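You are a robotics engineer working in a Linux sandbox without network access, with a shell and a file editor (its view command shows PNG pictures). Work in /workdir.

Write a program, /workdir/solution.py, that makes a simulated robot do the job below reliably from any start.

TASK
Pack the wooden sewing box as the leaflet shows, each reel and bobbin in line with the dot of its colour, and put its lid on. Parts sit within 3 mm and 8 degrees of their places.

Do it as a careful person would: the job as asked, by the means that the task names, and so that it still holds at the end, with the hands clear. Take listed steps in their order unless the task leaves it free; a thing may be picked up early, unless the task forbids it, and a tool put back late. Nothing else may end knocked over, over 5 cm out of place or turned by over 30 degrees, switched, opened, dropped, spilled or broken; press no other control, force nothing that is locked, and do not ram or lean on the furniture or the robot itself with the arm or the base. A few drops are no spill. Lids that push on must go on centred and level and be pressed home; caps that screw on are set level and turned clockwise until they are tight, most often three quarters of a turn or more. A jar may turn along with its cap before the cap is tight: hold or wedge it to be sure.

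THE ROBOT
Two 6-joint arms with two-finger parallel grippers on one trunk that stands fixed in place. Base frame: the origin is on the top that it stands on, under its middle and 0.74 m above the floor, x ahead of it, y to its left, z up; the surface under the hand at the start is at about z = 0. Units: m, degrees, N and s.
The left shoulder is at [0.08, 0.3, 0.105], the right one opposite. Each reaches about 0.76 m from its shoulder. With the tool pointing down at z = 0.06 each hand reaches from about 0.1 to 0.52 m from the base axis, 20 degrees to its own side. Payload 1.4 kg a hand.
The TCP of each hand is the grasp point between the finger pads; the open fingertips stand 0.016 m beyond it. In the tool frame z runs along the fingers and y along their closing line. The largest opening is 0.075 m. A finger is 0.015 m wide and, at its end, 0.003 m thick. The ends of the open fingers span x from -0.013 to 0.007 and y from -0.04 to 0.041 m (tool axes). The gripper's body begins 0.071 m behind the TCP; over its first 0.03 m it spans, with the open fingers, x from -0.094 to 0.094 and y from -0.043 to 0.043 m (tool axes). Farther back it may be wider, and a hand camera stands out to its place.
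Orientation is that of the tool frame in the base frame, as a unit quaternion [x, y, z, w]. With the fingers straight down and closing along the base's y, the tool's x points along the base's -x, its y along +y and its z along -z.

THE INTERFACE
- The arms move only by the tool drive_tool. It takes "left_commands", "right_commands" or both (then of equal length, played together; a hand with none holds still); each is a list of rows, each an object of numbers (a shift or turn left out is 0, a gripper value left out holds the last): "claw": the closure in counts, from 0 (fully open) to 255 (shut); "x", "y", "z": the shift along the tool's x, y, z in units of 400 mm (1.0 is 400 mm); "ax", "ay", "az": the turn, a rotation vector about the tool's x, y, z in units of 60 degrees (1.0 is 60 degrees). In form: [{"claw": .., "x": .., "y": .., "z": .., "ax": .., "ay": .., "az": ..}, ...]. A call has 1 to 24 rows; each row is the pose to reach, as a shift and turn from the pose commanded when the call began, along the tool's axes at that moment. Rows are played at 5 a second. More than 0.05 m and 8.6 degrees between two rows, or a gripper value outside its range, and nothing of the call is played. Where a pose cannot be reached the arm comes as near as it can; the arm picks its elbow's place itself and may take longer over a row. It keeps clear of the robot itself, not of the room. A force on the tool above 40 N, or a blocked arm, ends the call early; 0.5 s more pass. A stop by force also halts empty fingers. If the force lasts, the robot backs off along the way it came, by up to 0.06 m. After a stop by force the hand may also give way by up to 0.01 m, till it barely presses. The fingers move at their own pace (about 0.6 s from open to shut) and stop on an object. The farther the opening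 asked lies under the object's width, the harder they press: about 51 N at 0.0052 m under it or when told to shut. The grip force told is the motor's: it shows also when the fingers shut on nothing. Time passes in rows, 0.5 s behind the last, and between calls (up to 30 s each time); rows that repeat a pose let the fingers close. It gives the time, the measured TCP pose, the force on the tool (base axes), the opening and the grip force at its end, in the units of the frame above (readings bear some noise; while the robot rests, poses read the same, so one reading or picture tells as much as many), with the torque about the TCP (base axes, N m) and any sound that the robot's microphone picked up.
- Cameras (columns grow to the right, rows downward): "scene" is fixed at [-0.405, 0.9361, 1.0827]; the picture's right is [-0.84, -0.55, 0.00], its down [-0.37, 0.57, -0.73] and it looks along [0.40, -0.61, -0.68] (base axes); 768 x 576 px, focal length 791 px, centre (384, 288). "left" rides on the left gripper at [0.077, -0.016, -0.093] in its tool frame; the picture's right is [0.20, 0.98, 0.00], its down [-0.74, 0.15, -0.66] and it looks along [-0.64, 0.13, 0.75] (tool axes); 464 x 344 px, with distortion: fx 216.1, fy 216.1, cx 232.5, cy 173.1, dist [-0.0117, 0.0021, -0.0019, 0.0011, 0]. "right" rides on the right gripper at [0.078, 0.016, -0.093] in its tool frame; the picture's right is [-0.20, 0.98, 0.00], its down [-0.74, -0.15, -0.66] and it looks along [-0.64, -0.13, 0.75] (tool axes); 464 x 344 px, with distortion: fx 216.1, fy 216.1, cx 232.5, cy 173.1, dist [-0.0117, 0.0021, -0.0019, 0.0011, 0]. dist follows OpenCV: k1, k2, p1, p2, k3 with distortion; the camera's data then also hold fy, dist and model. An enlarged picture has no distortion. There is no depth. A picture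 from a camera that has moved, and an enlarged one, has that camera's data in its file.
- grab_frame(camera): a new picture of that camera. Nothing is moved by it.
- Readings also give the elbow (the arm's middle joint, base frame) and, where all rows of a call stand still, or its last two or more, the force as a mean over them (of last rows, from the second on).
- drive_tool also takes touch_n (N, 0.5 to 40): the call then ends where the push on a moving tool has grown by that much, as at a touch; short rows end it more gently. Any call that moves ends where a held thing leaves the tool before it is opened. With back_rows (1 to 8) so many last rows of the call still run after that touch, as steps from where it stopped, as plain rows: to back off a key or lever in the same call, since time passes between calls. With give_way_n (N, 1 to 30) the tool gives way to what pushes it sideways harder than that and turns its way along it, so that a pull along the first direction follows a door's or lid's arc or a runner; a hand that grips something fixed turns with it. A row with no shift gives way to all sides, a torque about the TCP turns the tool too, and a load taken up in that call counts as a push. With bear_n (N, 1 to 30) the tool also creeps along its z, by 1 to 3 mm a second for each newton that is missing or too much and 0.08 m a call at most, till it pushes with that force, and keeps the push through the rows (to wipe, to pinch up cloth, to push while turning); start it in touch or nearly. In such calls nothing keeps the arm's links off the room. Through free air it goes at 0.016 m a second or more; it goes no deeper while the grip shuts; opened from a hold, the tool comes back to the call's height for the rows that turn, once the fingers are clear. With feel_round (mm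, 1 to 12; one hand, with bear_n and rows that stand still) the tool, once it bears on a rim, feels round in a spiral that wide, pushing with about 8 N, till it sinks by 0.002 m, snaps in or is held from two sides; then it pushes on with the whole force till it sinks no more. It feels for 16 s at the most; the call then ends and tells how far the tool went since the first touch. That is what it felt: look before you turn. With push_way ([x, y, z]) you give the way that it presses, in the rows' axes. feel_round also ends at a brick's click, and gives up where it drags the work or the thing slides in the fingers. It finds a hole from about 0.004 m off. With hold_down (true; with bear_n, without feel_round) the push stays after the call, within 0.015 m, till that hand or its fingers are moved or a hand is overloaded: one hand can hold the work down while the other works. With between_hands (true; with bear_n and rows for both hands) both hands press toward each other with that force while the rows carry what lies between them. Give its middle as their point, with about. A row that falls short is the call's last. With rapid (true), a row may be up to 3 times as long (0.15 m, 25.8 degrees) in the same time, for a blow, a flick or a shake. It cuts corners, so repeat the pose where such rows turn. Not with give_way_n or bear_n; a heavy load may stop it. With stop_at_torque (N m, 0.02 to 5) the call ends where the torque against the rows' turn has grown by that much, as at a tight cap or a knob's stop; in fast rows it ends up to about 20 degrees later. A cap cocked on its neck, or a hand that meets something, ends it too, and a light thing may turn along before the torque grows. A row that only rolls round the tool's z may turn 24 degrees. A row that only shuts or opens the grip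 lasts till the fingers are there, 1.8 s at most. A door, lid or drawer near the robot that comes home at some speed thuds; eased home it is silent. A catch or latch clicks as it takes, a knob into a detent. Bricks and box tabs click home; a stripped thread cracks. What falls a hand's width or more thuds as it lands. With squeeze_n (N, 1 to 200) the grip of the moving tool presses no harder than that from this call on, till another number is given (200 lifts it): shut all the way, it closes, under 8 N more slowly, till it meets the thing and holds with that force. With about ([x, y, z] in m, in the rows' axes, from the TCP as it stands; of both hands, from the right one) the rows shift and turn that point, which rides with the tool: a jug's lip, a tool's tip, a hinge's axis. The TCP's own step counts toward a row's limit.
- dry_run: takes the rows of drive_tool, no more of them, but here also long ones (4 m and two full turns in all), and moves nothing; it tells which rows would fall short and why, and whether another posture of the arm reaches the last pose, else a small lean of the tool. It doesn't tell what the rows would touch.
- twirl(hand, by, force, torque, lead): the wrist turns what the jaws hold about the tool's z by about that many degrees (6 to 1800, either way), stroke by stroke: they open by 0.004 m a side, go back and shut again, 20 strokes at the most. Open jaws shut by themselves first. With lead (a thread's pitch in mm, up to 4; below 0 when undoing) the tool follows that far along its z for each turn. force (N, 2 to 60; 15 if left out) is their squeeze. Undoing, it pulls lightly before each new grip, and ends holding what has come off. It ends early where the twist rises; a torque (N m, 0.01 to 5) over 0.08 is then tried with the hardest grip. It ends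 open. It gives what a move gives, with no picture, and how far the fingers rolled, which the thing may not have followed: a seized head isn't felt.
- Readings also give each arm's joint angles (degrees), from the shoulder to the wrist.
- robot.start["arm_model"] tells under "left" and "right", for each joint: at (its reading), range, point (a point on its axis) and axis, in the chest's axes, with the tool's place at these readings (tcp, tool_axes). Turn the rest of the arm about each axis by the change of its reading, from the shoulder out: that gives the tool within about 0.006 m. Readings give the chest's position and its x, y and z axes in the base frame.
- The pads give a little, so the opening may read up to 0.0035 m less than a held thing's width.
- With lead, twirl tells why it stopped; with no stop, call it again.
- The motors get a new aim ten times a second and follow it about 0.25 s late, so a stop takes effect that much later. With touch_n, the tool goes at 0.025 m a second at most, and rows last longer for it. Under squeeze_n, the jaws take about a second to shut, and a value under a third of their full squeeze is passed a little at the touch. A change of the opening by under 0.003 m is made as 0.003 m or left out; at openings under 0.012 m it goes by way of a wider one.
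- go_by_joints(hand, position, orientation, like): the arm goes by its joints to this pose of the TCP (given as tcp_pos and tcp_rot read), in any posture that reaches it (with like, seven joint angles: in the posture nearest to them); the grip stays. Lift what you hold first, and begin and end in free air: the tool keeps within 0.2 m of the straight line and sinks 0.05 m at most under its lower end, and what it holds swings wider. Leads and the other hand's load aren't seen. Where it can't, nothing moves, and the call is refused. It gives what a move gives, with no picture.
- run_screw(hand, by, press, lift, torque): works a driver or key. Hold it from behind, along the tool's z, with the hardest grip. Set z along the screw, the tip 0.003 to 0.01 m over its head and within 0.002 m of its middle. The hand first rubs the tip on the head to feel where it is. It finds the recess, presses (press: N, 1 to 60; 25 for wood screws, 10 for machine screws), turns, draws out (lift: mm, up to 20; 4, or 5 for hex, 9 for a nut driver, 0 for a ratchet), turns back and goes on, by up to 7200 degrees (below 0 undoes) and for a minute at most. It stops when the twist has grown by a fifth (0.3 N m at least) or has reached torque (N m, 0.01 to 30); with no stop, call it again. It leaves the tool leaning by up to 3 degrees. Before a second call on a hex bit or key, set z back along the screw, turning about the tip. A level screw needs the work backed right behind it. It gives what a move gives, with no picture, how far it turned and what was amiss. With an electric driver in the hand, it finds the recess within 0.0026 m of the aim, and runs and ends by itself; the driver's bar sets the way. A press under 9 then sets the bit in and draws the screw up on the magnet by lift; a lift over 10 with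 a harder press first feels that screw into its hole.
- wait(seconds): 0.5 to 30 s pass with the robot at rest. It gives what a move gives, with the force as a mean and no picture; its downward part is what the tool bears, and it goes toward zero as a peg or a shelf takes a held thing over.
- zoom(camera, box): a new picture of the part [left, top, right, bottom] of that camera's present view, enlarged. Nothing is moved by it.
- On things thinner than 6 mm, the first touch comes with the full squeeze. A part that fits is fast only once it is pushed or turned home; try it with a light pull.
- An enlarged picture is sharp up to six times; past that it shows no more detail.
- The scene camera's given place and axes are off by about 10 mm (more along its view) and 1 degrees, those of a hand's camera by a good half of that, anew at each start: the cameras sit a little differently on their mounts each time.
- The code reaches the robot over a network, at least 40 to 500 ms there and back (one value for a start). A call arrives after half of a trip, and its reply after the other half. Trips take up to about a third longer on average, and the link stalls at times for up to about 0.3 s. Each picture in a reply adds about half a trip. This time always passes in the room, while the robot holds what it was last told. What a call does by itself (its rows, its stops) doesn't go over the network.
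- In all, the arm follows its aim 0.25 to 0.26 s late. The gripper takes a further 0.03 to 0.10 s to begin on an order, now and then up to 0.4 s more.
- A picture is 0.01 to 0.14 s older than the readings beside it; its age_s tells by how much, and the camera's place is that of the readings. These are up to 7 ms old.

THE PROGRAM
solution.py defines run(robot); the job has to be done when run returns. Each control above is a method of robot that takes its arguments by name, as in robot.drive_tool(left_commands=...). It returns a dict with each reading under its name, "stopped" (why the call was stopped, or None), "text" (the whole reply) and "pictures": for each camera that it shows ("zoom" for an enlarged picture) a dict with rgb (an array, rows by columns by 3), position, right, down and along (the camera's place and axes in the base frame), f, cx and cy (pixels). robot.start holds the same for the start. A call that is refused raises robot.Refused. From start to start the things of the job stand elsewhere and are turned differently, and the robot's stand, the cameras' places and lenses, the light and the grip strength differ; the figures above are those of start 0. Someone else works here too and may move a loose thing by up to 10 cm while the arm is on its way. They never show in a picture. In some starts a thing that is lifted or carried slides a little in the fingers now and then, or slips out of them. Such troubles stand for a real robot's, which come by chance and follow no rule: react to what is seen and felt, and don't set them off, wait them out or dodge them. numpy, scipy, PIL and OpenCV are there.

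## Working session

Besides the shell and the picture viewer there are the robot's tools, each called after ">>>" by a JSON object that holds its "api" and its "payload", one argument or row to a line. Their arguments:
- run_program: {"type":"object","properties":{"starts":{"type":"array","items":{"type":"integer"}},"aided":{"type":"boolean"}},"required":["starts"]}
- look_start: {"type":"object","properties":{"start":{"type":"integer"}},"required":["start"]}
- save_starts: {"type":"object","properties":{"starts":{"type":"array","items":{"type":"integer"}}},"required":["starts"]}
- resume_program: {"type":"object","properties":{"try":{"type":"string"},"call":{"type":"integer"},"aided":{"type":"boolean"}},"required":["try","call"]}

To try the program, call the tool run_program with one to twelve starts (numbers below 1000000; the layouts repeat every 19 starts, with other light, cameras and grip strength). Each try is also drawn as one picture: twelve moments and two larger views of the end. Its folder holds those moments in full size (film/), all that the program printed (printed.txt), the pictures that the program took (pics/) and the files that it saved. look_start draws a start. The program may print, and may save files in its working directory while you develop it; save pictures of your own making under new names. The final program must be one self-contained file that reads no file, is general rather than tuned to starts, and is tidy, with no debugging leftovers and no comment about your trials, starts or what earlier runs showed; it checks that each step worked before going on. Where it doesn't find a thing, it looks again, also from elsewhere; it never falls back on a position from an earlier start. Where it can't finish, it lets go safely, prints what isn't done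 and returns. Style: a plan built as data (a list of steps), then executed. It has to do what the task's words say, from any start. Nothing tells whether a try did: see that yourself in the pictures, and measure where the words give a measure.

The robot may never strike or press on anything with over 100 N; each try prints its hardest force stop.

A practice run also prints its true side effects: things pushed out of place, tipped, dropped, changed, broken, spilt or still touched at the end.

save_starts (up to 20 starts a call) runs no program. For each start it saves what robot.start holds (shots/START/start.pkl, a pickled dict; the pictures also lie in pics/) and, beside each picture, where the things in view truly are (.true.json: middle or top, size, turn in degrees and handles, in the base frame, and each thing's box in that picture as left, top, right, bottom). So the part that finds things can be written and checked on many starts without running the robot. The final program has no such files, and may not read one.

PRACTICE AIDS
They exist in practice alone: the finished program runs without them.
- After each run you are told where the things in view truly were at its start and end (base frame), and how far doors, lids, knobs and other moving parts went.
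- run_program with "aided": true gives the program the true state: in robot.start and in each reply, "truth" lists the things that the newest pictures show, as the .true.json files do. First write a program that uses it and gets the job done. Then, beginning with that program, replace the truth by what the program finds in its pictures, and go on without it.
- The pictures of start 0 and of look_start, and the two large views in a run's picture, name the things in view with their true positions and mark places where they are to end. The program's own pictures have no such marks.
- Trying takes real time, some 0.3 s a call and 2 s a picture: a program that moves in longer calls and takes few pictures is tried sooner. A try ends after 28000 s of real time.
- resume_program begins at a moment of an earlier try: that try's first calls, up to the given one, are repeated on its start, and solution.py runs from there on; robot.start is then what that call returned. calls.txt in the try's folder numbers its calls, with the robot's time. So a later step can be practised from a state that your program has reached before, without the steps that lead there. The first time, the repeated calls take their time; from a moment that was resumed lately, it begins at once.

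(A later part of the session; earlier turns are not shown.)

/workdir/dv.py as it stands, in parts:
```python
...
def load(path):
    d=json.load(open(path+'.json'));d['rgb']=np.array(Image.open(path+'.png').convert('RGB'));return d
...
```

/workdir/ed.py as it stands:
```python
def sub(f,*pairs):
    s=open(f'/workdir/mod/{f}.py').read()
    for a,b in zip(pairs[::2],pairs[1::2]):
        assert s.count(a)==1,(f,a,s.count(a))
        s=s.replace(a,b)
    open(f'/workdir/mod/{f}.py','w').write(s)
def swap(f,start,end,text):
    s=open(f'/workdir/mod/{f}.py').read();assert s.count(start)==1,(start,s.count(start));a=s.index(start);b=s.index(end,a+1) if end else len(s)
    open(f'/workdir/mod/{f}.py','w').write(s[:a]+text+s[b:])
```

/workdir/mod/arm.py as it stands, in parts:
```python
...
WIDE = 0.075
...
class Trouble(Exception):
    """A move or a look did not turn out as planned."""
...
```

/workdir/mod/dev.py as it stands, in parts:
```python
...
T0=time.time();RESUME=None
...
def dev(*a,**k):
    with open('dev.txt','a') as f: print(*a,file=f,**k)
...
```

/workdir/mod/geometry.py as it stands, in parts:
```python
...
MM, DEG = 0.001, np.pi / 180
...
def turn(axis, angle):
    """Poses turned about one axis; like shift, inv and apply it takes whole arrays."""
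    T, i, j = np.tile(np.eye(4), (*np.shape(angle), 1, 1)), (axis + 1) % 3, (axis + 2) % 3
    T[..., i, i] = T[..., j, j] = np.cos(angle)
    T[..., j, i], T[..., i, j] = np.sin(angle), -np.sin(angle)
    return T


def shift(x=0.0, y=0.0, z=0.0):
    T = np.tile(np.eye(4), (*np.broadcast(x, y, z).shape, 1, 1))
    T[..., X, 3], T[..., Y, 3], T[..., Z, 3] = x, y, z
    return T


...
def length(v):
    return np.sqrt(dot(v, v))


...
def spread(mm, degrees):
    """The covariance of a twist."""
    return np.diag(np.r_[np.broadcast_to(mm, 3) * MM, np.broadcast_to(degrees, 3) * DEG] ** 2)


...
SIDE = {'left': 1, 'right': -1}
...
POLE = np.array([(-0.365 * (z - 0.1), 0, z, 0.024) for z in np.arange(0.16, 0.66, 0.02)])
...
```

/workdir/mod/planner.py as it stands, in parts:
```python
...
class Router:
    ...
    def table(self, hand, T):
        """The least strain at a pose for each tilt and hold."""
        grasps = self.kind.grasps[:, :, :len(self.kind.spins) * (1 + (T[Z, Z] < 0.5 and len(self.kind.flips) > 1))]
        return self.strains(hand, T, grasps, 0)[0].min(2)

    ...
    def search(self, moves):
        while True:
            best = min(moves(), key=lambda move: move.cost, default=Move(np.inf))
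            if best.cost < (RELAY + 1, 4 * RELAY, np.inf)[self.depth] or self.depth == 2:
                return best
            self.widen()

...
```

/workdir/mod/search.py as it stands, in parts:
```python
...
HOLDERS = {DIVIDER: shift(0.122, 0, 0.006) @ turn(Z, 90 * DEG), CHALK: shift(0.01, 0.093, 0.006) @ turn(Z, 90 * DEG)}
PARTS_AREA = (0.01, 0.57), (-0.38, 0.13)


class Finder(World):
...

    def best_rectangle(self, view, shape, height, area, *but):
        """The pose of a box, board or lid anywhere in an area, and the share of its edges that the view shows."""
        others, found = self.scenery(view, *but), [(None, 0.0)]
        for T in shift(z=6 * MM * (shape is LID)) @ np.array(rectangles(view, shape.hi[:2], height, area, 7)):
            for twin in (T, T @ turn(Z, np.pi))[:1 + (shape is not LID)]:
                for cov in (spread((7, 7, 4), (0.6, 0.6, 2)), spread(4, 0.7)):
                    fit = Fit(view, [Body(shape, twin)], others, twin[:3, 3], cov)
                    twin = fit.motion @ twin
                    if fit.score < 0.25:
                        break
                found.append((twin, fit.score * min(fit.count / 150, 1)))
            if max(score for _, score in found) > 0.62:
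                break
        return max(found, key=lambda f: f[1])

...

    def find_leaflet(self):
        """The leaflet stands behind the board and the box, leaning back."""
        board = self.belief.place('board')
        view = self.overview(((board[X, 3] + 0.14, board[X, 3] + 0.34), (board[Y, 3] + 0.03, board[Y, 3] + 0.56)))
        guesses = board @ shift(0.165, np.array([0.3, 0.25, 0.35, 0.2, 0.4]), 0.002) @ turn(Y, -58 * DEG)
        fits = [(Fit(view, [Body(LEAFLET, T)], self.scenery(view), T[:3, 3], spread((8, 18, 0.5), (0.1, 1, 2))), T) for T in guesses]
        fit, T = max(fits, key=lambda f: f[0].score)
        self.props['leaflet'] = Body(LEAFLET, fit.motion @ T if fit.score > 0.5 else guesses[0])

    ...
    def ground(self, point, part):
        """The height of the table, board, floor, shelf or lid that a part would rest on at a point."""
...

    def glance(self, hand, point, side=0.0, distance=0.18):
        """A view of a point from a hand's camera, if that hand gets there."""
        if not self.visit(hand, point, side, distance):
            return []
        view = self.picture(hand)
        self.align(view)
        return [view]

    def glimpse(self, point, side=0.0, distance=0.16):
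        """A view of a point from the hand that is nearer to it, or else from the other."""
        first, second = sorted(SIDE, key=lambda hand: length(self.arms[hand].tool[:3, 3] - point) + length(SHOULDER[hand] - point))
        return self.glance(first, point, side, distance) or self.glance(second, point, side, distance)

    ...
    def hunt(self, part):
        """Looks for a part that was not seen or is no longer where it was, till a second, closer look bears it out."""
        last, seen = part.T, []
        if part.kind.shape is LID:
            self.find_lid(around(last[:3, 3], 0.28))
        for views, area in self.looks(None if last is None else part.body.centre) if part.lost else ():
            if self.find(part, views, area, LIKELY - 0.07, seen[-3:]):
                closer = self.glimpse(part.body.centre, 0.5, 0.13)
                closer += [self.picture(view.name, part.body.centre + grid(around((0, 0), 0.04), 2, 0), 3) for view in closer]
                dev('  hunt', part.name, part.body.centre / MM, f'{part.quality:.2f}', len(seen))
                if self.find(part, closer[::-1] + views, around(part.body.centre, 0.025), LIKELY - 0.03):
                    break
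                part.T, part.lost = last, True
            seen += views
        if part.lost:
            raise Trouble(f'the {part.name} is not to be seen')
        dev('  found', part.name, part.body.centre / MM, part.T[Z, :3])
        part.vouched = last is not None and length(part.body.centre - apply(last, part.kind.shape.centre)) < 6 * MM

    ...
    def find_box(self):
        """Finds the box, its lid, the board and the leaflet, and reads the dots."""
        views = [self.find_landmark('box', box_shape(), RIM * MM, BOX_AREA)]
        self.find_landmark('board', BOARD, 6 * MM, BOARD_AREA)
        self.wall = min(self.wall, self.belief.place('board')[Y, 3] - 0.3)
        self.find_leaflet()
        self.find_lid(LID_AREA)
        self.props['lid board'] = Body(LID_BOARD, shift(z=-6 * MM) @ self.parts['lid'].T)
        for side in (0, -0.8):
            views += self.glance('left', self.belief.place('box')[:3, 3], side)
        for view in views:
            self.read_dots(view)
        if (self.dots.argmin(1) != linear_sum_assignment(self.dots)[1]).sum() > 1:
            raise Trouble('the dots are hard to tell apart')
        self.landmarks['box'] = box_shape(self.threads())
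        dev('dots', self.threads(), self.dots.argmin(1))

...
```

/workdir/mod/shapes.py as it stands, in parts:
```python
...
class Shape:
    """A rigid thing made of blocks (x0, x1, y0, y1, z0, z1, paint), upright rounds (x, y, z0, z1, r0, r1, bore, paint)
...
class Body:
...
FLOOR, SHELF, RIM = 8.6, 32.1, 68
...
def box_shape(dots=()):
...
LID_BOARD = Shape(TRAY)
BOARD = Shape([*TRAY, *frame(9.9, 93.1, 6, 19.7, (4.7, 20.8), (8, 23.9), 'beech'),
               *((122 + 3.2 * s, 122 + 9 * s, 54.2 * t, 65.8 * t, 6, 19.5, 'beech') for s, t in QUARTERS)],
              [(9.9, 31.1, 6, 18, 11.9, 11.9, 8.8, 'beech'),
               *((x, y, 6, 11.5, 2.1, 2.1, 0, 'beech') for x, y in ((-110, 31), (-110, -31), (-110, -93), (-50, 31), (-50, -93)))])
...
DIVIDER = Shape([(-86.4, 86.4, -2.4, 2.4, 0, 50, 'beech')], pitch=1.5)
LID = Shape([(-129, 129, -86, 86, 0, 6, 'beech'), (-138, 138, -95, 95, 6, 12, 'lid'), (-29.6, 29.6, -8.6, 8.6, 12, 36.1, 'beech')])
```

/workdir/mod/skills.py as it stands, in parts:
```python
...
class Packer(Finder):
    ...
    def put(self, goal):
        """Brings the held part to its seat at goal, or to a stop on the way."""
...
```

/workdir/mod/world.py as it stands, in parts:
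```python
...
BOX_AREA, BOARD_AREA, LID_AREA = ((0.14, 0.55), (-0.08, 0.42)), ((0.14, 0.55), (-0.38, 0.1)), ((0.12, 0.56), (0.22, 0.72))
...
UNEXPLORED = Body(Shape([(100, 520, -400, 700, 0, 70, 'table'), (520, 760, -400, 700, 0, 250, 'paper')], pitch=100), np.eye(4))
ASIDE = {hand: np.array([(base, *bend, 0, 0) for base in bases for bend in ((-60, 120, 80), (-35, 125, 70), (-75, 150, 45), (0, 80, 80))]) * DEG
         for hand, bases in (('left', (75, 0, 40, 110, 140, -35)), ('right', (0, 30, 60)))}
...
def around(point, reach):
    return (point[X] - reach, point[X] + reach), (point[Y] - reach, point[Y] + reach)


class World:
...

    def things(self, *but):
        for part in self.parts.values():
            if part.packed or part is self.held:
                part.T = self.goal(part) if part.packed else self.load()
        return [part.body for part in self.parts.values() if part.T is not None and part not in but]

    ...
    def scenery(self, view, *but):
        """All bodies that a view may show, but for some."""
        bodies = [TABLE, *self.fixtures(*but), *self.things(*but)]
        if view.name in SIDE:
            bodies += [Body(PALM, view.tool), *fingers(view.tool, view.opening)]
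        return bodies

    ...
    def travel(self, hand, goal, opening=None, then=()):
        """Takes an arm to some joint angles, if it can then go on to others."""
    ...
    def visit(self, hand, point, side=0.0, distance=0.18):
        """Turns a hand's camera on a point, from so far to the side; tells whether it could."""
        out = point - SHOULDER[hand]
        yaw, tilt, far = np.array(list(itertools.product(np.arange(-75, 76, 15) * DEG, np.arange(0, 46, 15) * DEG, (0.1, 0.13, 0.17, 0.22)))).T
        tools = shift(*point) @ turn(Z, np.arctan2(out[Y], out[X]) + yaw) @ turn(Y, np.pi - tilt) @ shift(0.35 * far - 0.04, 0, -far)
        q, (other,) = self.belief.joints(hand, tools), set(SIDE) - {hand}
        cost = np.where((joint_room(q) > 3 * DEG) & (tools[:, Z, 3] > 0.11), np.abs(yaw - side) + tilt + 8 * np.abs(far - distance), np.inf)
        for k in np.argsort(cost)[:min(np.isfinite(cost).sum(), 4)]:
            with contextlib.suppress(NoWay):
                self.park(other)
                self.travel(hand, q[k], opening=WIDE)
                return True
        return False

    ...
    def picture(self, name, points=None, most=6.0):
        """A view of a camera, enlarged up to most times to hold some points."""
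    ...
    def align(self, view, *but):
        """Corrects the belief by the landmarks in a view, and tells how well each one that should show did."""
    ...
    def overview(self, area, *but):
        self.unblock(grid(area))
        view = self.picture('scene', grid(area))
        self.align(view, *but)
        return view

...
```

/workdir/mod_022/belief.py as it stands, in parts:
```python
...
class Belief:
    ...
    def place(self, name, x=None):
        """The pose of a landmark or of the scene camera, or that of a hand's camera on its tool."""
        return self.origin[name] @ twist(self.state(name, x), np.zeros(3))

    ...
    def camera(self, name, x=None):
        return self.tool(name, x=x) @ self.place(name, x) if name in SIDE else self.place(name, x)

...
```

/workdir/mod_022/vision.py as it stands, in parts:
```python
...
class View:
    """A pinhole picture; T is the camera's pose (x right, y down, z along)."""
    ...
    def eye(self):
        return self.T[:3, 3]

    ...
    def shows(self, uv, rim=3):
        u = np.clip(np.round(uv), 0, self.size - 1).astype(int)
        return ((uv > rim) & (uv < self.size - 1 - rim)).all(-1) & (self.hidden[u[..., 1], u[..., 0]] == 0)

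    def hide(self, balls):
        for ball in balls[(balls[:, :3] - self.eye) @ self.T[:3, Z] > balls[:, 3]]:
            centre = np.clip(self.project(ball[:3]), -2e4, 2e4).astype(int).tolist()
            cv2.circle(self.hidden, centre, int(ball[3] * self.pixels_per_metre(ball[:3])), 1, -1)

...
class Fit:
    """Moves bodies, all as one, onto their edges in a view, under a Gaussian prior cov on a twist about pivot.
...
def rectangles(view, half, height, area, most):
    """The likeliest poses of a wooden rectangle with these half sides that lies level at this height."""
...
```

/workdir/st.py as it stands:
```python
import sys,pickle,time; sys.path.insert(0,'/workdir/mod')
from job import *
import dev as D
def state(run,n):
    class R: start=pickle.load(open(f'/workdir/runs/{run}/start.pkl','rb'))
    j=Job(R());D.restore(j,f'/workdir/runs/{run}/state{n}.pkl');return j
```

```bash
cd /workdir && export OMP_NUM_THREADS=1 && ls runs | tr '\n' ' ' && cat > evrect.py <<'E'
from st import *
import glob,re,os,json
from dv import load
KNOB=Shape([(-29.6, 29.6, -8.6, 8.6, 12, 36.1, 'beech')]);PLATE=Shape([(-138, 138, -95, 95, 6, 12, 'lid')])
def views(run):
    n=min(int(re.findall(r'state(\d+)',f)[0]) for f in glob.glob(f'/workdir/runs/{run}/state*.pkl'))
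    j=state(run,n)
    fs=sorted(f[:-4] for f in glob.glob(f'/workdir/runs/{run}/pics/*.png') if not os.path.basename(f).startswith('000'))
    k=next(i for i,f in enumerate(fs) if f.endswith('scene'));zs=[]
    for f in fs[k+1:]:
        if not f.endswith('zoom'): break
        v=View('scene',load(f),j.gain['scene']);v.T=j.belief.camera('scene');v.hide(POLE);zs.append(v)
    return j,zs
if __name__=='__main__':
  for run in sys.argv[1:]:
    try: j,zs=views(run)
    except Exception as e: print(run,'x',e);continue
    lid=j.parts['lid'];T0=lid.T
    for p in j.parts.values(): p.T=None
    j.props.pop('lid board')
    v=zs[-1];others=j.scenery(v);out=[]
    for T in shift(z=6*MM)@np.array(rectangles(v,LID.hi[:2],0.018,LID_AREA,7))[:4]:
        for cov in (spread((7, 7, 4), (0.6, 0.6, 2)), spread(4, 0.7)):
            fit=Fit(v,[Body(LID,T)],others,T[:3,3],cov);T=fit.motion@T
        k=Fit(v,[Body(KNOB,T)],[Body(PLATE,T)],T[:3,3],spread(1,0.3))
        out.append(f'{length((T-T0)[:2,3])/MM:3.0f}:{fit.score*min(fit.count/150,1):.2f} k{k.score:.2f}')
    print(run,len(zs),' | '.join(out),flush=True)
E
python evrect.py $(ls runs | grep -E '^0(22|25|27|28|29)')
```

```text
002_start1 003_start5 004_start5 005_start5 006_start0 006_start1 006_start13 006_start2 006_start4 006_start7 007_start1 007_start14 007_start4 008_start0 008_start1 008_start13 008_start7 009_start10 009_start14 009_start17 009_start18 009_start3 009_start4 009_start8 009_start9 010_start0 010_start5 011_start0 011_start3 012_start0 013_start0 014_start0 015_start3 016_start3 016_start9 017_start1 017_start2 017_start3 017_start5 018_start0 018_start3 018_start4 019_start12 019_start3 020_start0 020_start12 020_start3 020_start7 021_start12 022_start0 022_start12 022_start3 022_start7 023_start3 024_start12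 024_start17 024_start4 024_start8 025_start1 025_start17 025_start2 025_start4 025_start5 025_start6 025_start8 025_start9 026_start5 027_start10 027_start2 027_start4 027_start8 028_start191 028_start192 028_start196 028_start198 029_start191 029_start198 029_start200 029_start201 029_start203 029_start204 029_start205 029_start208 022_start0 4   1:0.74 k0.85 |  27:0.34 k0.17 |  68:0.49 k0.02 |  67:0.49 k0.02
022_start12 4   0:0.74 k0.81 |  19:0.42 k0.30 |   0:0.74 k0.81 |   1:0.75 k0.79
022_start3 4   0:0.76 k0.80 |   0:0.76 k0.80 |  30:0.48 k0.29 | 347:0.35 k0.05
022_start7 4   0:0.69 k0.72 |   0:0.69 k0.72 |  28:0.32 k0.06 |   1:0.67 k0.72
025_start1 4   4:0.81 k0.90 |  73:0.33 k0.00 |  25:0.66 k0.46 |  73:0.33 k0.00
025_start17 4   4:0.71 k0.79 |  26:0.46 k0.07 | 311:0.11 k0.12 |  91:0.41 k0.45
025_start2 x min() iterable argument is empty
025_start4 4  48:0.53 k0.04 |   3:0.80 k0.90 |  90:0.32 k0.07 |  42:0.33 k0.23
025_start5 4   4:0.80 k0.72 |  17:0.43 k0.22 |  21:0.54 k0.20 | 317:0.09 k0.06
025_start6 4   3:0.75 k0.79 |   3:0.76 k0.79 |  28:0.52 k0.16 | 329:0.14 k0.10
025_start8 4   4:0.72 k0.80 |  92:0.42 k0.46 |  63:0.11 k0.00 |   6:0.48 k0.68
025_start9 4   1:0.81 k0.93 |  18:0.38 k0.24 |  63:0.27 k0.03 | 327:0.07 k0.09
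027_start10 4   1:0.77 k0.93 |   1:0.77 k0.93 | 300:0.23 k0.35 |  32:0.49 k0.21
027_start2 4   3:0.76 k0.88 |  68:0.47 k0.00 | 365:0.31 k0.31 |  68:0.47 k0.00
027_start4 4  48:0.51 k0.12 |   3:0.80 k0.90 |  90:0.31 k0.08 |  43:0.34 k0.23
027_start8 4   4:0.72 k0.79 |  92:0.42 k0.46 |  63:0.11 k0.00 |   3:0.73 k0.81
028_start191 4   4:0.77 k0.89 |  73:0.42 k0.00 |   4:0.77 k0.89 |  70:0.37 k0.00
028_start192 4 351:0.46 k0.64 | 305:0.44 k0.54 |   3:0.55 k0.76 |  74:0.39 k0.04
028_start196 4   1:0.76 k0.79 |   1:0.76 k0.79 |  29:0.53 k0.17 | 330:0.12 k0.12
028_start198 4   2:0.83 k0.70 |  62:0.35 k0.00 | 108:0.34 k0.23 |  18:0.47 k0.23
029_start191 4   4:0.77 k0.89 |  72:0.48 k0.01 |   4:0.77 k0.89 |  70:0.37 k0.00
029_start198 4   2:0.83 k0.71 |  62:0.35 k0.00 | 108:0.29 k0.24 |  18:0.47 k0.23
029_start200 4   4:0.86 k0.75 |  26:0.57 k0.24 |  17:0.43 k0.32 |   4:0.86 k0.76
029_start201 4   4:0.78 k0.74 |  25:0.51 k0.27 |  22:0.40 k0.21 | 344:0.10 k0.10
029_start203 4   2:0.78 k0.79 |   2:0.78 k0.80 |  52:0.30 k0.02 |  63:0.35 k0.23
029_start204 4   4:0.74 k0.73 |  22:0.54 k0.19 |  20:0.37 k0.26 | 306:0.17 k0.24
029_start205 4   5:0.43 k0.39 |  19:0.11 k0.19 |  40:0.40 k0.38 |  23:0.05 k0.15
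029_start208 4   4:0.65 k0.70 |  28:0.50 k0.14 |   4:0.65 k0.69 | 343:0.00 k0.00
```

```bash
cd /workdir && export OMP_NUM_THREADS=1 && cat ed.py && grep -n "PARKED" mod/*.py | cut -c1-220 && grep -h DRY runs/029_start20*/dev.txt | cut -c1-260 | sort | uniq -c | sort -rn | head -20; cat mod/arm.py | sed -n 1,178p
```

```text
def sub(f,*pairs):
    s=open(f'/workdir/mod/{f}.py').read()
    for a,b in zip(pairs[::2],pairs[1::2]):
        assert s.count(a)==1,(f,a,s.count(a))
        s=s.replace(a,b)
    open(f'/workdir/mod/{f}.py','w').write(s)
def swap(f,start,end,text):
    s=open(f'/workdir/mod/{f}.py').read();assert s.count(start)==1,(start,s.count(start));a=s.index(start);b=s.index(end,a+1) if end else len(s)
    open(f'/workdir/mod/{f}.py','w').write(s[:a]+text+s[b:])
mod/planner.py:137:PARKED = {'left': np.array([75, -35, 125, 70, 0, 0]) * DEG, 'right': np.array([0, -60, 120, 80, 0, 0]) * DEG}
mod/planner.py:160:        free = np.min([terrain.clearance(arm[:, LINK_BALLS]), gap_between(arm, np.vstack([belief.balls(other, PARKED[other]), POLE])) - 5 * MM,
mod/world.py:125:                self.travel(hand, PARKED[hand])
mod/world.py:128:                self.travel(hand, PARKED[hand])
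      6   DRY left hand would fall short: row 20 (row 20: the arm would meet the robot's body; short by 0.035 m and 5.0 degrees; no clear posture reaches the last pose from here; it does with the tool turned by [3. [-35.2  -0.1  80.5  79.9  -0.3   0.1] [-35. -75. 150.
      6   DRY left hand would fall short: row 20 (row 20: the arm would meet the robot's body; short by 0.034 m and 5.0 degrees; no clear posture reaches the last pose from here; it does with the tool turned by [-2 [-35.2  -0.1  80.5  79.9  -0.3   0.1] [ 40. -75. 150.
      6   DRY left hand would fall short: row 20 (row 20: the arm would meet the robot's body; short by 0.034 m and 5.0 degrees; no clear posture reaches the last pose from here; it does with the tool turned by [-1 [-35.2  -0.1  80.5  79.9  -0.3   0.1] [  0. -75. 150.
      4   DRY left hand would fall short: row 20 (row 20: the arm would meet the robot's body; short by 0.035 m and 8.0 degrees; no clear posture reaches the last pose from here; it does with the tool turned by [-1 [-21.   -1.7  98.5  79.  -12.8  50.2] [140. -75. 150.
      4   DRY left hand would fall short: row 20 (row 20: the arm would meet the robot's body; short by 0.034 m and 5.0 degrees; no clear posture reaches the last pose from here; it does with the tool turned by [-2 [-35.   -0.6  80.4  80.1  -0.3   0. ] [ 40. -75. 150.
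      4   DRY left hand would fall short: row 20 (row 20: the arm would meet the robot's body; short by 0.034 m and 5.0 degrees; no clear posture reaches the last pose from here; it does with the tool turned by [-1 [-35.   -0.6  80.4  80.1  -0.3   0. ] [  0. -75. 150.
      3   DRY right hand would fall short: row 20 (row 20: the arm would meet the robot's body; short by 0.034 m and 5.0 degrees; no clear posture reaches the last pose from here; it does with the tool turned by [- [  0.3 -60.2 120.3  80.    0.    0. ] [  0. -75. 150.
      3   DRY left hand would fall short: row 20 (row 20: the arm would meet the robot's body; short by 0.036 m and 5.0 degrees; no clear posture reaches the last pose from here; it does with the tool turned by [-1 [-35.   -0.6  80.4  80.1  -0.3   0. ] [140. -75. 150.
      3   DRY left hand would fall short: row 20 (row 20: the arm would meet the robot's body; short by 0.035 m and 5.0 degrees; no clear posture reaches the last pose from here; it does with the tool turned by [3. [-35.   -0.6  80.4  80.1  -0.3   0. ] [-35. -75. 150.
      3   DRY left hand would fall short: row 20 (row 20: the arm would meet the robot's body; short by 0.035 m and 5.0 degrees; no clear posture reaches the last pose from here; it does with the tool turned by [3. [  1.4 -60.2 119.2  80.7  -1.    1. ] [-35. -75. 150.
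      3   DRY left hand would fall short: row 20 (row 20: the arm would meet the robot's body; short by 0.035 m and 5.0 degrees; no clear posture reaches the last pose from here; it does with the tool turned by [-1 [-35.2  -0.1  80.5  79.9  -0.3   0.1] [140. -75. 150.
      3   DRY left hand would fall short: row 20 (row 20: the arm would meet the robot's body; short by 0.035 m and 5.0 degrees; no clear posture reaches the last pose from here; it does with the tool turned by [-1 [-35.2  -0.1  80.5  79.9  -0.3   0.1] [110. -75. 150.
      3   DRY left hand would fall short: row 20 (row 20: the arm would meet the robot's body; short by 0.034 m and 5.0 degrees; no clear posture reaches the last pose from here; it does with the tool turned by [-2 [-35.2  -0.1  80.5  79.9  -0.3   0.1] [ 75. -75. 150.
      3   DRY left hand would fall short: row 20 (row 20: the arm would meet the robot's body; short by 0.034 m and 5.0 degrees; no clear posture reaches the last pose from here; it does with the tool turned by [-2 [ 74.7 -35.7 124.9  70.6  -0.   -0.2] [ 75. -75. 150.
      3   DRY left hand would fall short: row 20 (row 20: the arm would meet the robot's body; short by 0.034 m and 5.0 degrees; no clear posture reaches the last pose from here; it does with the tool turned by [-2 [ 74.7 -34.7 124.9  69.8   0.3   0.1] [ 75. -75. 150.
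      3   DRY left hand would fall short: row 20 (row 20: the arm would meet the robot's body; short by 0.033 m and 5.0 degrees; no clear posture reaches the last pose from here; it does with the tool turned by [-2 [ 75.2 -35.6 124.7  69.7   0.1   0.4] [ 75. -75. 150.
      3   DRY left hand would fall short: row 20 (row 20: the arm would meet the robot's body; short by 0.033 m and 5.0 degrees; no clear posture reaches the last pose from here; it does with the tool turned by [-2 [ 75.1 -35.5 124.5  70.7  -0.3   0.3] [ 75. -75. 150.
      3   DRY left hand would fall short: row 20 (row 20: the arm would meet the robot's body; short by 0.033 m and 5.0 degrees; no clear posture reaches the last pose from here; it does with the tool turned by [-2 [ 74.7 -35.8 125.1  69.4   0.2  -0.2] [ 75. -75. 150.
      3   DRY left hand would fall short: row 20 (row 20: the arm would meet the robot's body; short by 0.033 m and 5.0 degrees; no clear posture reaches the last pose from here; it does with the tool turned by [-2 [ 74.7 -35.3 124.7  69.9  -0.1  -0. ] [ 75. -75. 150.
      3   DRY left hand would fall short: row 20 (row 20: the arm would meet the robot's body; short by 0.033 m and 5.0 degrees; no clear posture reaches the last pose from here; it does with the tool turned by [-2 [ -3.2 -60.5 119.5  80.3   1.8  -1.9] [ 75. -75. 150.
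from belief import *
from dev import *  # dev

# ---------------------------------------------------------------- driving an arm

WIDE = 0.075
STIFFNESS = np.array([70, 70, 70, 9, 9, 9])
FRICTION = np.array([0.15, 0.4, 0.33, 0.38, 0.27, 0.18]) * DEG
BACKLASH = np.array([0.45, 0, 0, 0, 0.5, 0.5]) * DEG


class Trouble(Exception):
    """A move or a look did not turn out as planned."""


class NoWay(Trouble):
    """No move was found, and none was made."""


class NoGrip(Trouble):
    """The fingers have no room round a part, or no way on with it."""


class Caught(Trouble):
    """The hand, or what it holds, is stuck."""


def strides(hand, start, end, pace):
    """Joint angles from start to end, so far apart that each makes one row, easing in and out."""
    fine = np.linspace(start, end, 41)
    T = forward(hand, fine)
    steps = untwist(inv(T[:-1]) @ T[1:], np.zeros(3))
    rows = np.r_[0, np.cumsum(np.maximum(length(steps[:, :3]) / 0.043, length(steps[:, 3:]) / (7.2 * DEG)) / pace + 1e-9)]
    share = np.cumsum(np.r_[0.7, np.ones(int(rows[-1])), 0.3])
    return np.array([np.interp(share / share[-1] * rows[-1], rows, column) for column in fine.T]).T


class Arm:
    """One arm. aim holds the joint angles last commanded; the soft joints trail them by their sag and,
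    in the sense in which they last moved, by their friction."""

    def __init__(self, robot, hand, belief):
        self.robot, self.hand, self.belief = robot, hand, belief
        self.note(robot.start)
        self.aim, self.sense, self.sag = self.q, np.zeros(6), np.zeros(6)

    @property
    def q(self):
        return self.belief.q[self.hand]

    @property
    def tool(self):
        return self.belief.tool(self.hand)

    def note(self, reply):
        self.belief.moved(self.hand, inverse(self.hand, read_pose(reply, self.hand)))
        self.opening = reply[self.hand + '_opening']
        self.force = np.array(reply[self.hand + '_contact_force'])  # dev

    def commands(self, rows, opening=None):
        claw = {} if opening is None else {'claw': float(np.clip(255 * (1 - opening / WIDE), 0, 255))}
        steps = untwist(inv(forward(self.hand, self.aim)) @ forward(self.hand, rows), np.zeros(3))
        for before, after in zip(steps[:, 3:], steps[1:, 3:]):
            after -= 2 * np.pi * unit(after) * (length(after - before) > np.pi)
        steps /= np.repeat([0.4, 60 * DEG], 3)
        return {self.hand + '_commands': [dict(zip(('x', 'y', 'z', 'ax', 'ay', 'az'), step.tolist()), **claw) for step in steps]}

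    def allowed(self, waypoints):
        """Whether the robot would follow a way without coming too near to itself."""
        rows = np.vstack([np.linspace(a, b, n + 1)[1:] for a, b, n in zip([self.aim, *waypoints], waypoints, (3, 14, 3, 2))])
        with contextlib.suppress(self.robot.Refused):
            text = self.robot.dry_run(**self.commands(rows))['text']
            if 'fall short' in text: dev('  DRY', text[:200], self.q / DEG, waypoints[-1] / DEG)  # dev
            return 'fall short' not in text
        return False

    def play(self, rows, opening=None, **options):
        """Commands joint angles, a row for each."""
        if length(untwist(inv(forward(self.hand, self.aim)) @ forward(self.hand, rows[0]), np.zeros(3)) / np.repeat([0.045, 8 * DEG], 3)) > 1.4:
            rows = [*strides(self.hand, self.aim, rows[0], 0.7), *rows[1:]]
        for some in np.array_split(np.array(rows), (len(rows) + 23) // 24):
            try:
                reply = self.robot.drive_tool(**self.commands(some, opening), **options)
            except self.robot.Refused as refusal:
                raise Trouble(f'the {self.hand} arm refused a move: {refusal}') from None
            self.note(reply)
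            self.aim = some[-1]
            if len(reply['text'].split('time:')[0]) > 3: dev('  TEXT', reply['text'].split('time:')[0].strip())  # dev
            if reply['stopped']:
                self.aim, self.sense = self.q, np.zeros(6)
                raise Trouble(f'the {self.hand} arm was stopped: {reply["stopped"]}')
            if 'out of reach' in reply['text']:
                self.stay(reply)
                raise Trouble(f'the {self.hand} arm fell short')

    def stay(self, reply):
        """Makes the pose where a move has ended short the commanded one, and avoids that posture from now on."""
        position, orientation, like = (reply[f'{self.hand}_{name}'] for name in ('tcp_pos', 'tcp_rot', 'joint angles'))
        with contextlib.suppress(self.robot.Refused):
            self.robot.go_by_joints(hand=self.hand, position=position, orientation=orientation, like=like)
        self.aim, self.sense = self.q, np.zeros(6)
        self.belief.shunned[self.hand].append((self.q, 6))

    def lead(self, path):
        """What to command so that the joints follow a path."""
        rows, q = [], self.q
        for goal in path:
            moving = ((goal - q) * self.sense > 0) | (np.abs(goal - q) > np.maximum(BACKLASH / 2, 0.1 * DEG))
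            self.sense, q = np.where(moving, np.sign(goal - q), self.sense), np.where(moving, goal, q)
            rows.append(goal + self.sag + FRICTION * self.sense)
        return np.array(rows)

    def sweep(self, path, opening=None):
        """Follows a path through free air."""
        self.play(self.lead(path), opening)

    def follow(self, waypoints, opening=None):
        """Drives through waypoints in joint angles, slowly on the first and the last leg."""
        legs = zip([self.q, *waypoints], waypoints, (0.5, 1, 0.5))
        self.sweep([q for a, b, pace in legs if np.abs(a - b).max() > 0.01 * DEG for q in strides(self.hand, a, b, pace)], opening)
        if not alike(self.tool, self.belief.tool(self.hand, waypoints[-1]), 20 * MM, 6 * DEG):
            dev('  LAG', (waypoints[-1] - self.q) / DEG, self.force)
            self.ease()
            self.rise(0.02)
            raise Trouble(f'the {self.hand} arm did not get there')

    def line(self, T, step=12 * MM):
        """Joint angles along a line of the tool, about step apart and closer at the end; a long way down is lined up early."""
        d = untwist(T @ inv(self.tool), self.tool[:3, 3])
        haste = np.where((d[Z] < -0.02) & (np.arange(6) != Z), 3, 1)
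        share = np.cumsum(np.r_[np.ones(int(max(length((haste * d)[:3]) / step, length((haste * d)[3:]) / (4 * DEG)))), 0.6, 0.25])
        path = self.belief.joints(self.hand, twist(d * np.minimum(np.outer(share / share[-1], haste), 1), self.tool[:3, 3]) @ self.tool)
        if joint_room(path).min() < -1.5 * DEG:
            raise Trouble(f'the {self.hand} arm cannot reach')
        return path

    def glide(self, T, step=8 * MM):
        """Moves straight on toward T, giving way to whatever it meets; tells how far above T it ends."""
        self.play(self.lead(self.line(T, step)))
        return (self.tool - T)[Z, 3]

    def descend(self, T, step=8 * MM):
        """Comes straight down to T, making up for a small lag; tells how far above T it stays."""
        lag, extra = self.glide(T, step), 0.0
        while 1.2 * MM < lag < 7 * MM and extra < 4 * MM:
            extra += 0.7 * lag
            lag = self.glide(shift(z=-extra) @ T) - extra
        return lag

    def rise(self, height, warily=False):
        """Moves straight up by so much; warily, it first makes sure that the hand is not caught."""
        start = self.tool
        for up in (11 * MM, height) if warily and height > 16 * MM else (height,):
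            if self.glide(shift(z=up) @ start, 12 * MM) < -7 * MM:
                self.ease()
                raise Caught(f'the {self.hand} hand does not come free')

    def home_in(self, T, opening=None):
        """Comes down to T with each joint always from the same side, so that its backlash repeats, and learns from where it ends."""
        path, share = self.line(shift(z=3 * MM) @ T), np.array([1, 0.6, 0.25, 0.08, 0])
        self.sweep(np.vstack([path - BACKLASH, self.belief.joints(self.hand, shift(z=3 * MM * share) @ T) - share[:, None] * BACKLASH]), opening)
        lag = self.belief.joints(self.hand, T) - self.q
        self.sag = np.clip(self.sag + 0.4 * lag / max(np.abs(lag).max() / DEG, 1), -1.2 * DEG, 1.2 * DEG)

    def press(self, T, point, force):
        """Pushes a point that rides with the tool straight down, toward tool pose T, and eases off again."""
        goal = self.lead([self.belief.joints(self.hand, T)])[0]
        lever = untwist(self.belief.tool(self.hand, self.q + 1e-6 * np.eye(6)) @ inv(self.tool), point)[:, Z] / 1e-6
        self.play(np.repeat(strides(self.hand, self.aim, goal - force * lever / STIFFNESS, 0.3), 2, 0))
        dev('  pressed', force, (self.tool - T)[:3, 3] / MM, self.force)
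        self.ease()

    def ease(self):
        """Stays where it is, and pushes on nothing."""
        self.play(strides(self.hand, self.aim, self.q + self.sag, 0.6))

    def grip(self, opening, **options):
        self.play([self.aim], opening, **options)
```

```bash
cd /workdir && grep -h DRY runs/02[5-9]_start*/dev.txt | python -c "
import sys,re,collections
c=collections.Counter()
for l in sys.stdin:
    g=re.findall(r'\[([^\[\]]*)\]\s*$',l)
    a=re.findall(r'\[([^\[\]]*)\] \[[^\[\]]*\]\s*$',l)
    if not g: continue
    q=[round(float(x)) for x in g[0].split()]
    if q[1]==-75: c['aside -75']+=1;continue
    c[(l.split()[1],re.search(r'row (\d+) \(',l) and re.search(r'row (\d+) \(',l).group(1),re.search(r': ([^;:]*);',l).group(1)[:40],tuple(round(float(x)) for x in a[0].split()),tuple(q))]+=1
for k,v in c.most_common(25): print(v,k)
"; sed -n 100,175p mod/planner.py
```

```text
177 aside -75
4 ('left', None, "the arm would meet the robot's body", (-54, 46, 51, 81, 13, 51), (-113, 0, 153, 52, 43, 56))
4 ('left', None, "the arm would meet the robot's body", (-54, 46, 51, 81, 13, 51), (-108, -20, 167, 22, 47, 106))
4 ('left', None, "the arm would meet the robot's body", (75, -36, 125, 70, 0, 0), (-73, 44, 74, 57, -25, -95))
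2 ('right', '3', 'joint 4 at its end (1 is at the shoulder', (0, 0, 79, 81, 0, 0), (0, -60, 120, 80, 0, 0))
        along = points[:, None] + (eyes[:, None, None] - points[:, None]) * np.linspace(0.04, 0.6, 15)[:, None]
        return (self.top(along) > along[..., Z]).any(-1).mean(-1)

    def lift(self, kind, T):
        """How far a part has to rise to be free of its neighbours, and the fingers to be free of the part."""
        points, lifts = apply(T, kind.outline), np.arange(0.015, 0.12, 0.005)
        free = self.clearance(carry(shift(z=lifts), np.c_[points, np.full(len(points), 8 * MM)])) > 0
        return max(lifts[free.argmax()], np.ptp(points[:, Z]) - kind.lowest * abs(T[Z, Z]) + 0.012)


LINK_BALLS = (BALLS[:, 0] >= 2) & (BALLS[:, 0] <= 5)
RAISED = -np.array([*((0, shoulder, 0, 0, 0, 0) for shoulder in (0, 5, 11, 19, 30, 45)), (0, 0, 15, 0, 0, 0), (0, 0, 40, 0, 0, 0)]) * DEG
FOLDED = np.array([(-25, 115, 65, 0), (0, 85, 65, 0)]) * DEG


def routes(belief, terrain, hand, goal, gripper, load):
    """Ways, as waypoints in joint angles, that take an arm with the balls of its gripper and its load to a goal; the roomiest first."""
    start = belief.q[hand]
    leave, enter = ([*(q + RAISED), *(np.r_[q[0], bend, q[5]] for bend in FOLDED)] for q in (start, goal))
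    ways = np.array([(start, a, b, goal) for a in leave for b in enter])
    q = np.concatenate([np.linspace(ways[:, i], ways[:, i + 1], n, axis=1)[:, 1:] for i, n in enumerate((6, 36, 7))], 1)[:, :-1]
    arm, tools = belief.balls(hand, q), belief.tool(hand, q)
    load = carry(tools, load)
    balls = np.concatenate([arm[..., LINK_BALLS, :], carry(tools, gripper), load], -2)
    other, = set(SIDE) - {hand}
    from_ends = np.minimum(*(length(tools[..., :3, 3] - belief.tool(hand, end)[:3, 3]) for end in (start, goal)))
    tight = [terrain.clearance(balls, margin) < 0 for margin in (0.5 * MM, np.minimum(0.3 * from_ends + MM, 0.014)[..., None], 0.025)]
    struck = tight[0] | (gap_between(arm, np.vstack([belief.balls(other), POLE])) < 0) | (gap_between(load, arm[..., BALLS[:, 0] < 2, :]) < 0.012)
    leaving = np.cumprod(struck, axis=1).astype(bool) & (np.arange(q.shape[1]) < 4)
    effort = np.abs(np.diff(ways, axis=1)).max(2).sum(1) + 2 * (tools[..., Z, 3].max(1) - tools[..., Z, 3].min())
    cost = effort + (4 * leaving + 2 * tight[1] + 0.03 * tight[2]).sum(1)
    cost[(struck & ~leaving).any(1) | (ways[..., 1].min(1) < LOWEST[1])] = np.inf
    return [list(ways[k, 1:]) for k in np.argsort(cost) if np.isfinite(cost[k])]


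# ---------------------------------------------------------------- where and how to hold a part

PARKED = {'left': np.array([75, -35, 125, 70, 0, 0]) * DEG, 'right': np.array([0, -60, 120, 80, 0, 0]) * DEG}


def opening_for(width, gap):
    return round(float(np.clip(width + 2 * gap, 0.013, WIDE)), 3)


def strain(belief, terrain, hand, tools, width, gap, lift, sights):
    """How awkward it is to come straight down to each of some tool poses (infinite: impossible) with some points in sight,
    and the room at the fingers."""
    shape, tools = tools.shape[:-2], tools.reshape(-1, 4, 4)
    cost, room = np.full(len(tools), np.inf), np.zeros(len(tools))
    i = np.flatnonzero((tools[:, Z, Z] < -0.42) & (np.abs(tools[:, Z, Y]) < 0.4))
    if len(i):
        q = belief.joints(hand, tools[i])
        slack = np.minimum(joint_room(q), joint_room(belief.joints(hand, shift(z=lift) @ tools[i])))
        i, q, slack = (a[slack > 1.5 * DEG] for a in (i, q, slack))
    if len(i):
        room[i] = np.min([terrain.clearance(carry(tools[i], hand_balls(w))) for w in {round(width, 3), opening_for(width, gap)}], 0)
        i, q, slack = (a[room[i] > 0] for a in (i, q, slack))
    if len(i):
        other, = set(SIDE) - {hand}
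        arm, cameras = belief.balls(hand, q), shift(z=lift / 2) @ tools[i] @ belief.place(hand)
        free = np.min([terrain.clearance(arm[:, LINK_BALLS]), gap_between(arm, np.vstack([belief.balls(other, PARKED[other]), POLE])) - 5 * MM,
                       gap_between(arm[:, BALLS[:, 0] >= 4], np.vstack([FOOT, belief.balls(hand)[:2]])) + 12 * MM], 0)
        cost[i] = (4 * np.exp(-room[i] / (2.5 * MM)) + 4 * np.exp(-room[i] / MM) + 2.5 * np.exp(-slack / (4 * DEG)) + 3 * np.exp(-np.abs(free) / (15 * MM))
                   + 2 * (1 + tools[i, Z, Z]) + 12 * tools[i, Z, Y] ** 2 + 0.06 * q[:, 5] ** 2
                   + 4 * terrain.hides(sights, cameras[:, :3, 3]) ** 2 + 1.5 * np.maximum(cameras[:, Z, Z] + 0.55, 0)
                   + sum(weight * np.exp(-dot(q - bad, q - bad) / (20 * DEG) ** 2) for bad, weight in belief.shunned[hand])
                   + np.where(free > 5 * MM, 0, np.inf))
    return cost.reshape(shape), room.reshape(shape)


@dataclasses.dataclass
class Move:
    """A way down to a part that lies, or is to lie, at pose T."""
    cost: float
    hand: str = ''
    T: np.ndarray = None
```

```bash
cd /workdir && export OMP_NUM_THREADS=1 && cp -r mod mod_029 && python - <<'E'
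from ed import *
sub('world',"((-60, 120, 80), (-35, 125, 70), (-75, 150, 45), (0, 80, 80))","((-60, 120, 80), (-35, 125, 70), (0, 80, 80))",
 "self.travel(hand, q[k], opening=WIDE)","self.travel(hand, q[k], None if self.held else WIDE)",
 '''    def things(self, *but):''','''    def covered(self):
        """Whether the lid lies on the box, be it askew."""
        lid = self.parts['lid']
        return lid.T is not None and lid is not self.held and length((lid.T - self.belief.place('box'))[:2, 3]) < 0.08

    def things(self, *but):''')
sub('shapes',"LID = Shape([(-129, 129, -86, 86, 0, 6, 'beech'), (-138, 138, -95, 95, 6, 12, 'lid'), (-29.6, 29.6, -8.6, 8.6, 12, 36.1, 'beech')])",
"""LID_BLOCKS = [(-129, 129, -86, 86, 0, 6, 'beech'), (-138, 138, -95, 95, 6, 12, 'lid'), (-29.6, 29.6, -8.6, 8.6, 12, 36.1, 'beech')]
LID, PANEL, KNOB = Shape(LID_BLOCKS), Shape(LID_BLOCKS[:2]), Shape(LID_BLOCKS[2:])""")
swap('search','    def best_rectangle','    def find_leaflet','''    def best_rectangle(self, view, shape, base, area, *but):
        """The pose of a box, board or lid that stands at some height in an area, and the share of its edges that the view shows."""
        others, found = self.scenery(view, *but), [(None, 0.0)]
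        taken = [self.belief.place(name)[:3, 3] for name in self.landmarks if name not in but and base < 0.03]
        for T in shift(z=base) @ np.array(rectangles(view, shape.hi[:2], base + TOPS.get(shape, RIM * MM), area, 9)):
            if any(length(T[:3, 3] - middle) < 0.16 for middle in taken):
                continue
            for twin in (T, T @ turn(Z, np.pi))[:1 + (shape is not LID)]:
                for cov in (spread((7, 7, 4), (0.6, 0.6, 2)) + (view.name in SIDE) * spread(7, 2.5), spread(4, 0.7)):
                    fit = Fit(view, [Body(shape, twin)], others, twin[:3, 3], cov)
                    twin = fit.motion @ twin
                    if fit.score < 0.25:
                        break
                score = fit.score * min(fit.count / 150, 1)
                if shape is LID:
                    score = (score + Fit(view, [Body(KNOB, twin)], [Body(PANEL, twin)], twin[:3, 3], spread(1, 0.3)).score) / 2
                found.append((twin, score))
            if max(score for _, score in found) > 0.64:
                break
        return max(found, key=lambda f: f[1])

    def prospects(self, middle, reach, *but):
        """Views of the place round a point: from the scene camera, and then from the hands."""
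        yield self.overview(around(middle, reach), *but)
        for side in (0, 0.9, -0.9):
            yield from self.glimpse(np.r_[middle[:2], 0.02], side, 0.22, *but)

    def find_rectangle(self, shape, base, middle, *but):
        for reach, least in ((0.25, 0.56), (0.33, 0.45)):
            for view in self.prospects(middle, reach, *but):
                T, score = self.best_rectangle(view, shape, base, around(middle, reach), *but)
                dev('  rectangle', view.name, f'{score:.2f}', T is not None and T[:3, 3] / MM)
                if score > least:
                    return T, view
        raise Trouble('the box, its lid or the board is not to be seen')

    def find_landmark(self, name, shape, middle):
        T, view = self.find_rectangle(shape, 0, middle, name)
        self.landmarks[name] = shape
        self.belief.put(name, upright(*T[:2, 3], 0, T), spread((8, 8, 0), (0, 0, 1.5)) * (4 if view.name in SIDE else 1))
        self.align(view)
        return view

    def find_lid(self, middle):
        """The lid lies level: on the box, on its board or on the table."""
        lid, covered = self.parts['lid'], self.covered()
        base = lid.T[Z, 3] if covered else 6 * MM
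        T, view = self.find_rectangle(LID, base, middle, lid)
        ray, base = T[:3, 3] - view.eye, self.ground(T[:3, 3], lid) if self.surveyed and not covered else base
        lid.T, lid.lost = upright(*view.eye + ray * (base - view.eye[Z]) / ray[Z], T), False

''')
sub('search',"PARTS_AREA = (0.01, 0.57), (-0.38, 0.13)\n",'''TOPS = {BOARD: 6 * MM, LID: 12 * MM}
PARTS_AREA = (0.01, 0.57), (-0.38, 0.13)


def upright(x, y, z, T):
    """A level pose with the heading of T."""
    return shift(x, y, z) @ turn(Z, np.arctan2(T[Y, X], T[X, X]))
''',
"def glance(self, hand, point, side=0.0, distance=0.18):","def glance(self, hand, point, side=0.0, distance=0.18, *but):",
"""        if not self.visit(hand, point, side, distance):
            return []
        view = self.picture(hand)
        self.align(view)""","""        if (self.held and hand == self.holder) or not self.visit(hand, point, side, distance):
            return []
        view = self.picture(hand)
        self.align(view, *but)""",
"def glimpse(self, point, side=0.0, distance=0.16):","def glimpse(self, point, side=0.0, distance=0.16, *but):",
"return self.glance(first, point, side, distance) or self.glance(second, point, side, distance)","return self.glance(first, point, side, distance, *but) or self.glance(second, point, side, distance, *but)",
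"self.find_lid(around(last[:3, 3], 0.28))","self.find_lid(last[:3, 3])",
"""        views = [self.find_landmark('box', box_shape(), RIM * MM, BOX_AREA)]
        self.find_landmark('board', BOARD, 6 * MM, BOARD_AREA)""","""        views = [self.find_landmark('box', box_shape(), BOX_AREA)]
        self.find_landmark('board', BOARD, BOARD_AREA)""",
"""        self.find_lid(LID_AREA)
        self.props['lid board'] = Body(LID_BOARD, shift(z=-6 * MM) @ self.parts['lid'].T)
        for side in (0, -0.8):
            views += self.glance('left', self.belief.place('box')[:3, 3], side)
""","""        for side in (0, -0.8):
            views += self.glance('left', self.belief.place('box')[:3, 3], side)
        self.find_lid(LID_AREA)
        self.props['lid board'] = Body(LID_BOARD, shift(z=-6 * MM) @ self.parts['lid'].T)
""")
sub('world',"self.travel(hand, q[k], None if self.held else WIDE)","self.travel(hand, q[k], WIDE)")
E
grep -n "BOX_AREA" mod/*.py
```

```text
mod/search.py:239:        views = [self.find_landmark('box', box_shape(), BOX_AREA)]
mod/world.py:44:BOX_AREA, BOARD_AREA, LID_AREA = ((0.14, 0.55), (-0.08, 0.42)), ((0.14, 0.55), (-0.38, 0.1)), ((0.12, 0.56), (0.22, 0.72))
```

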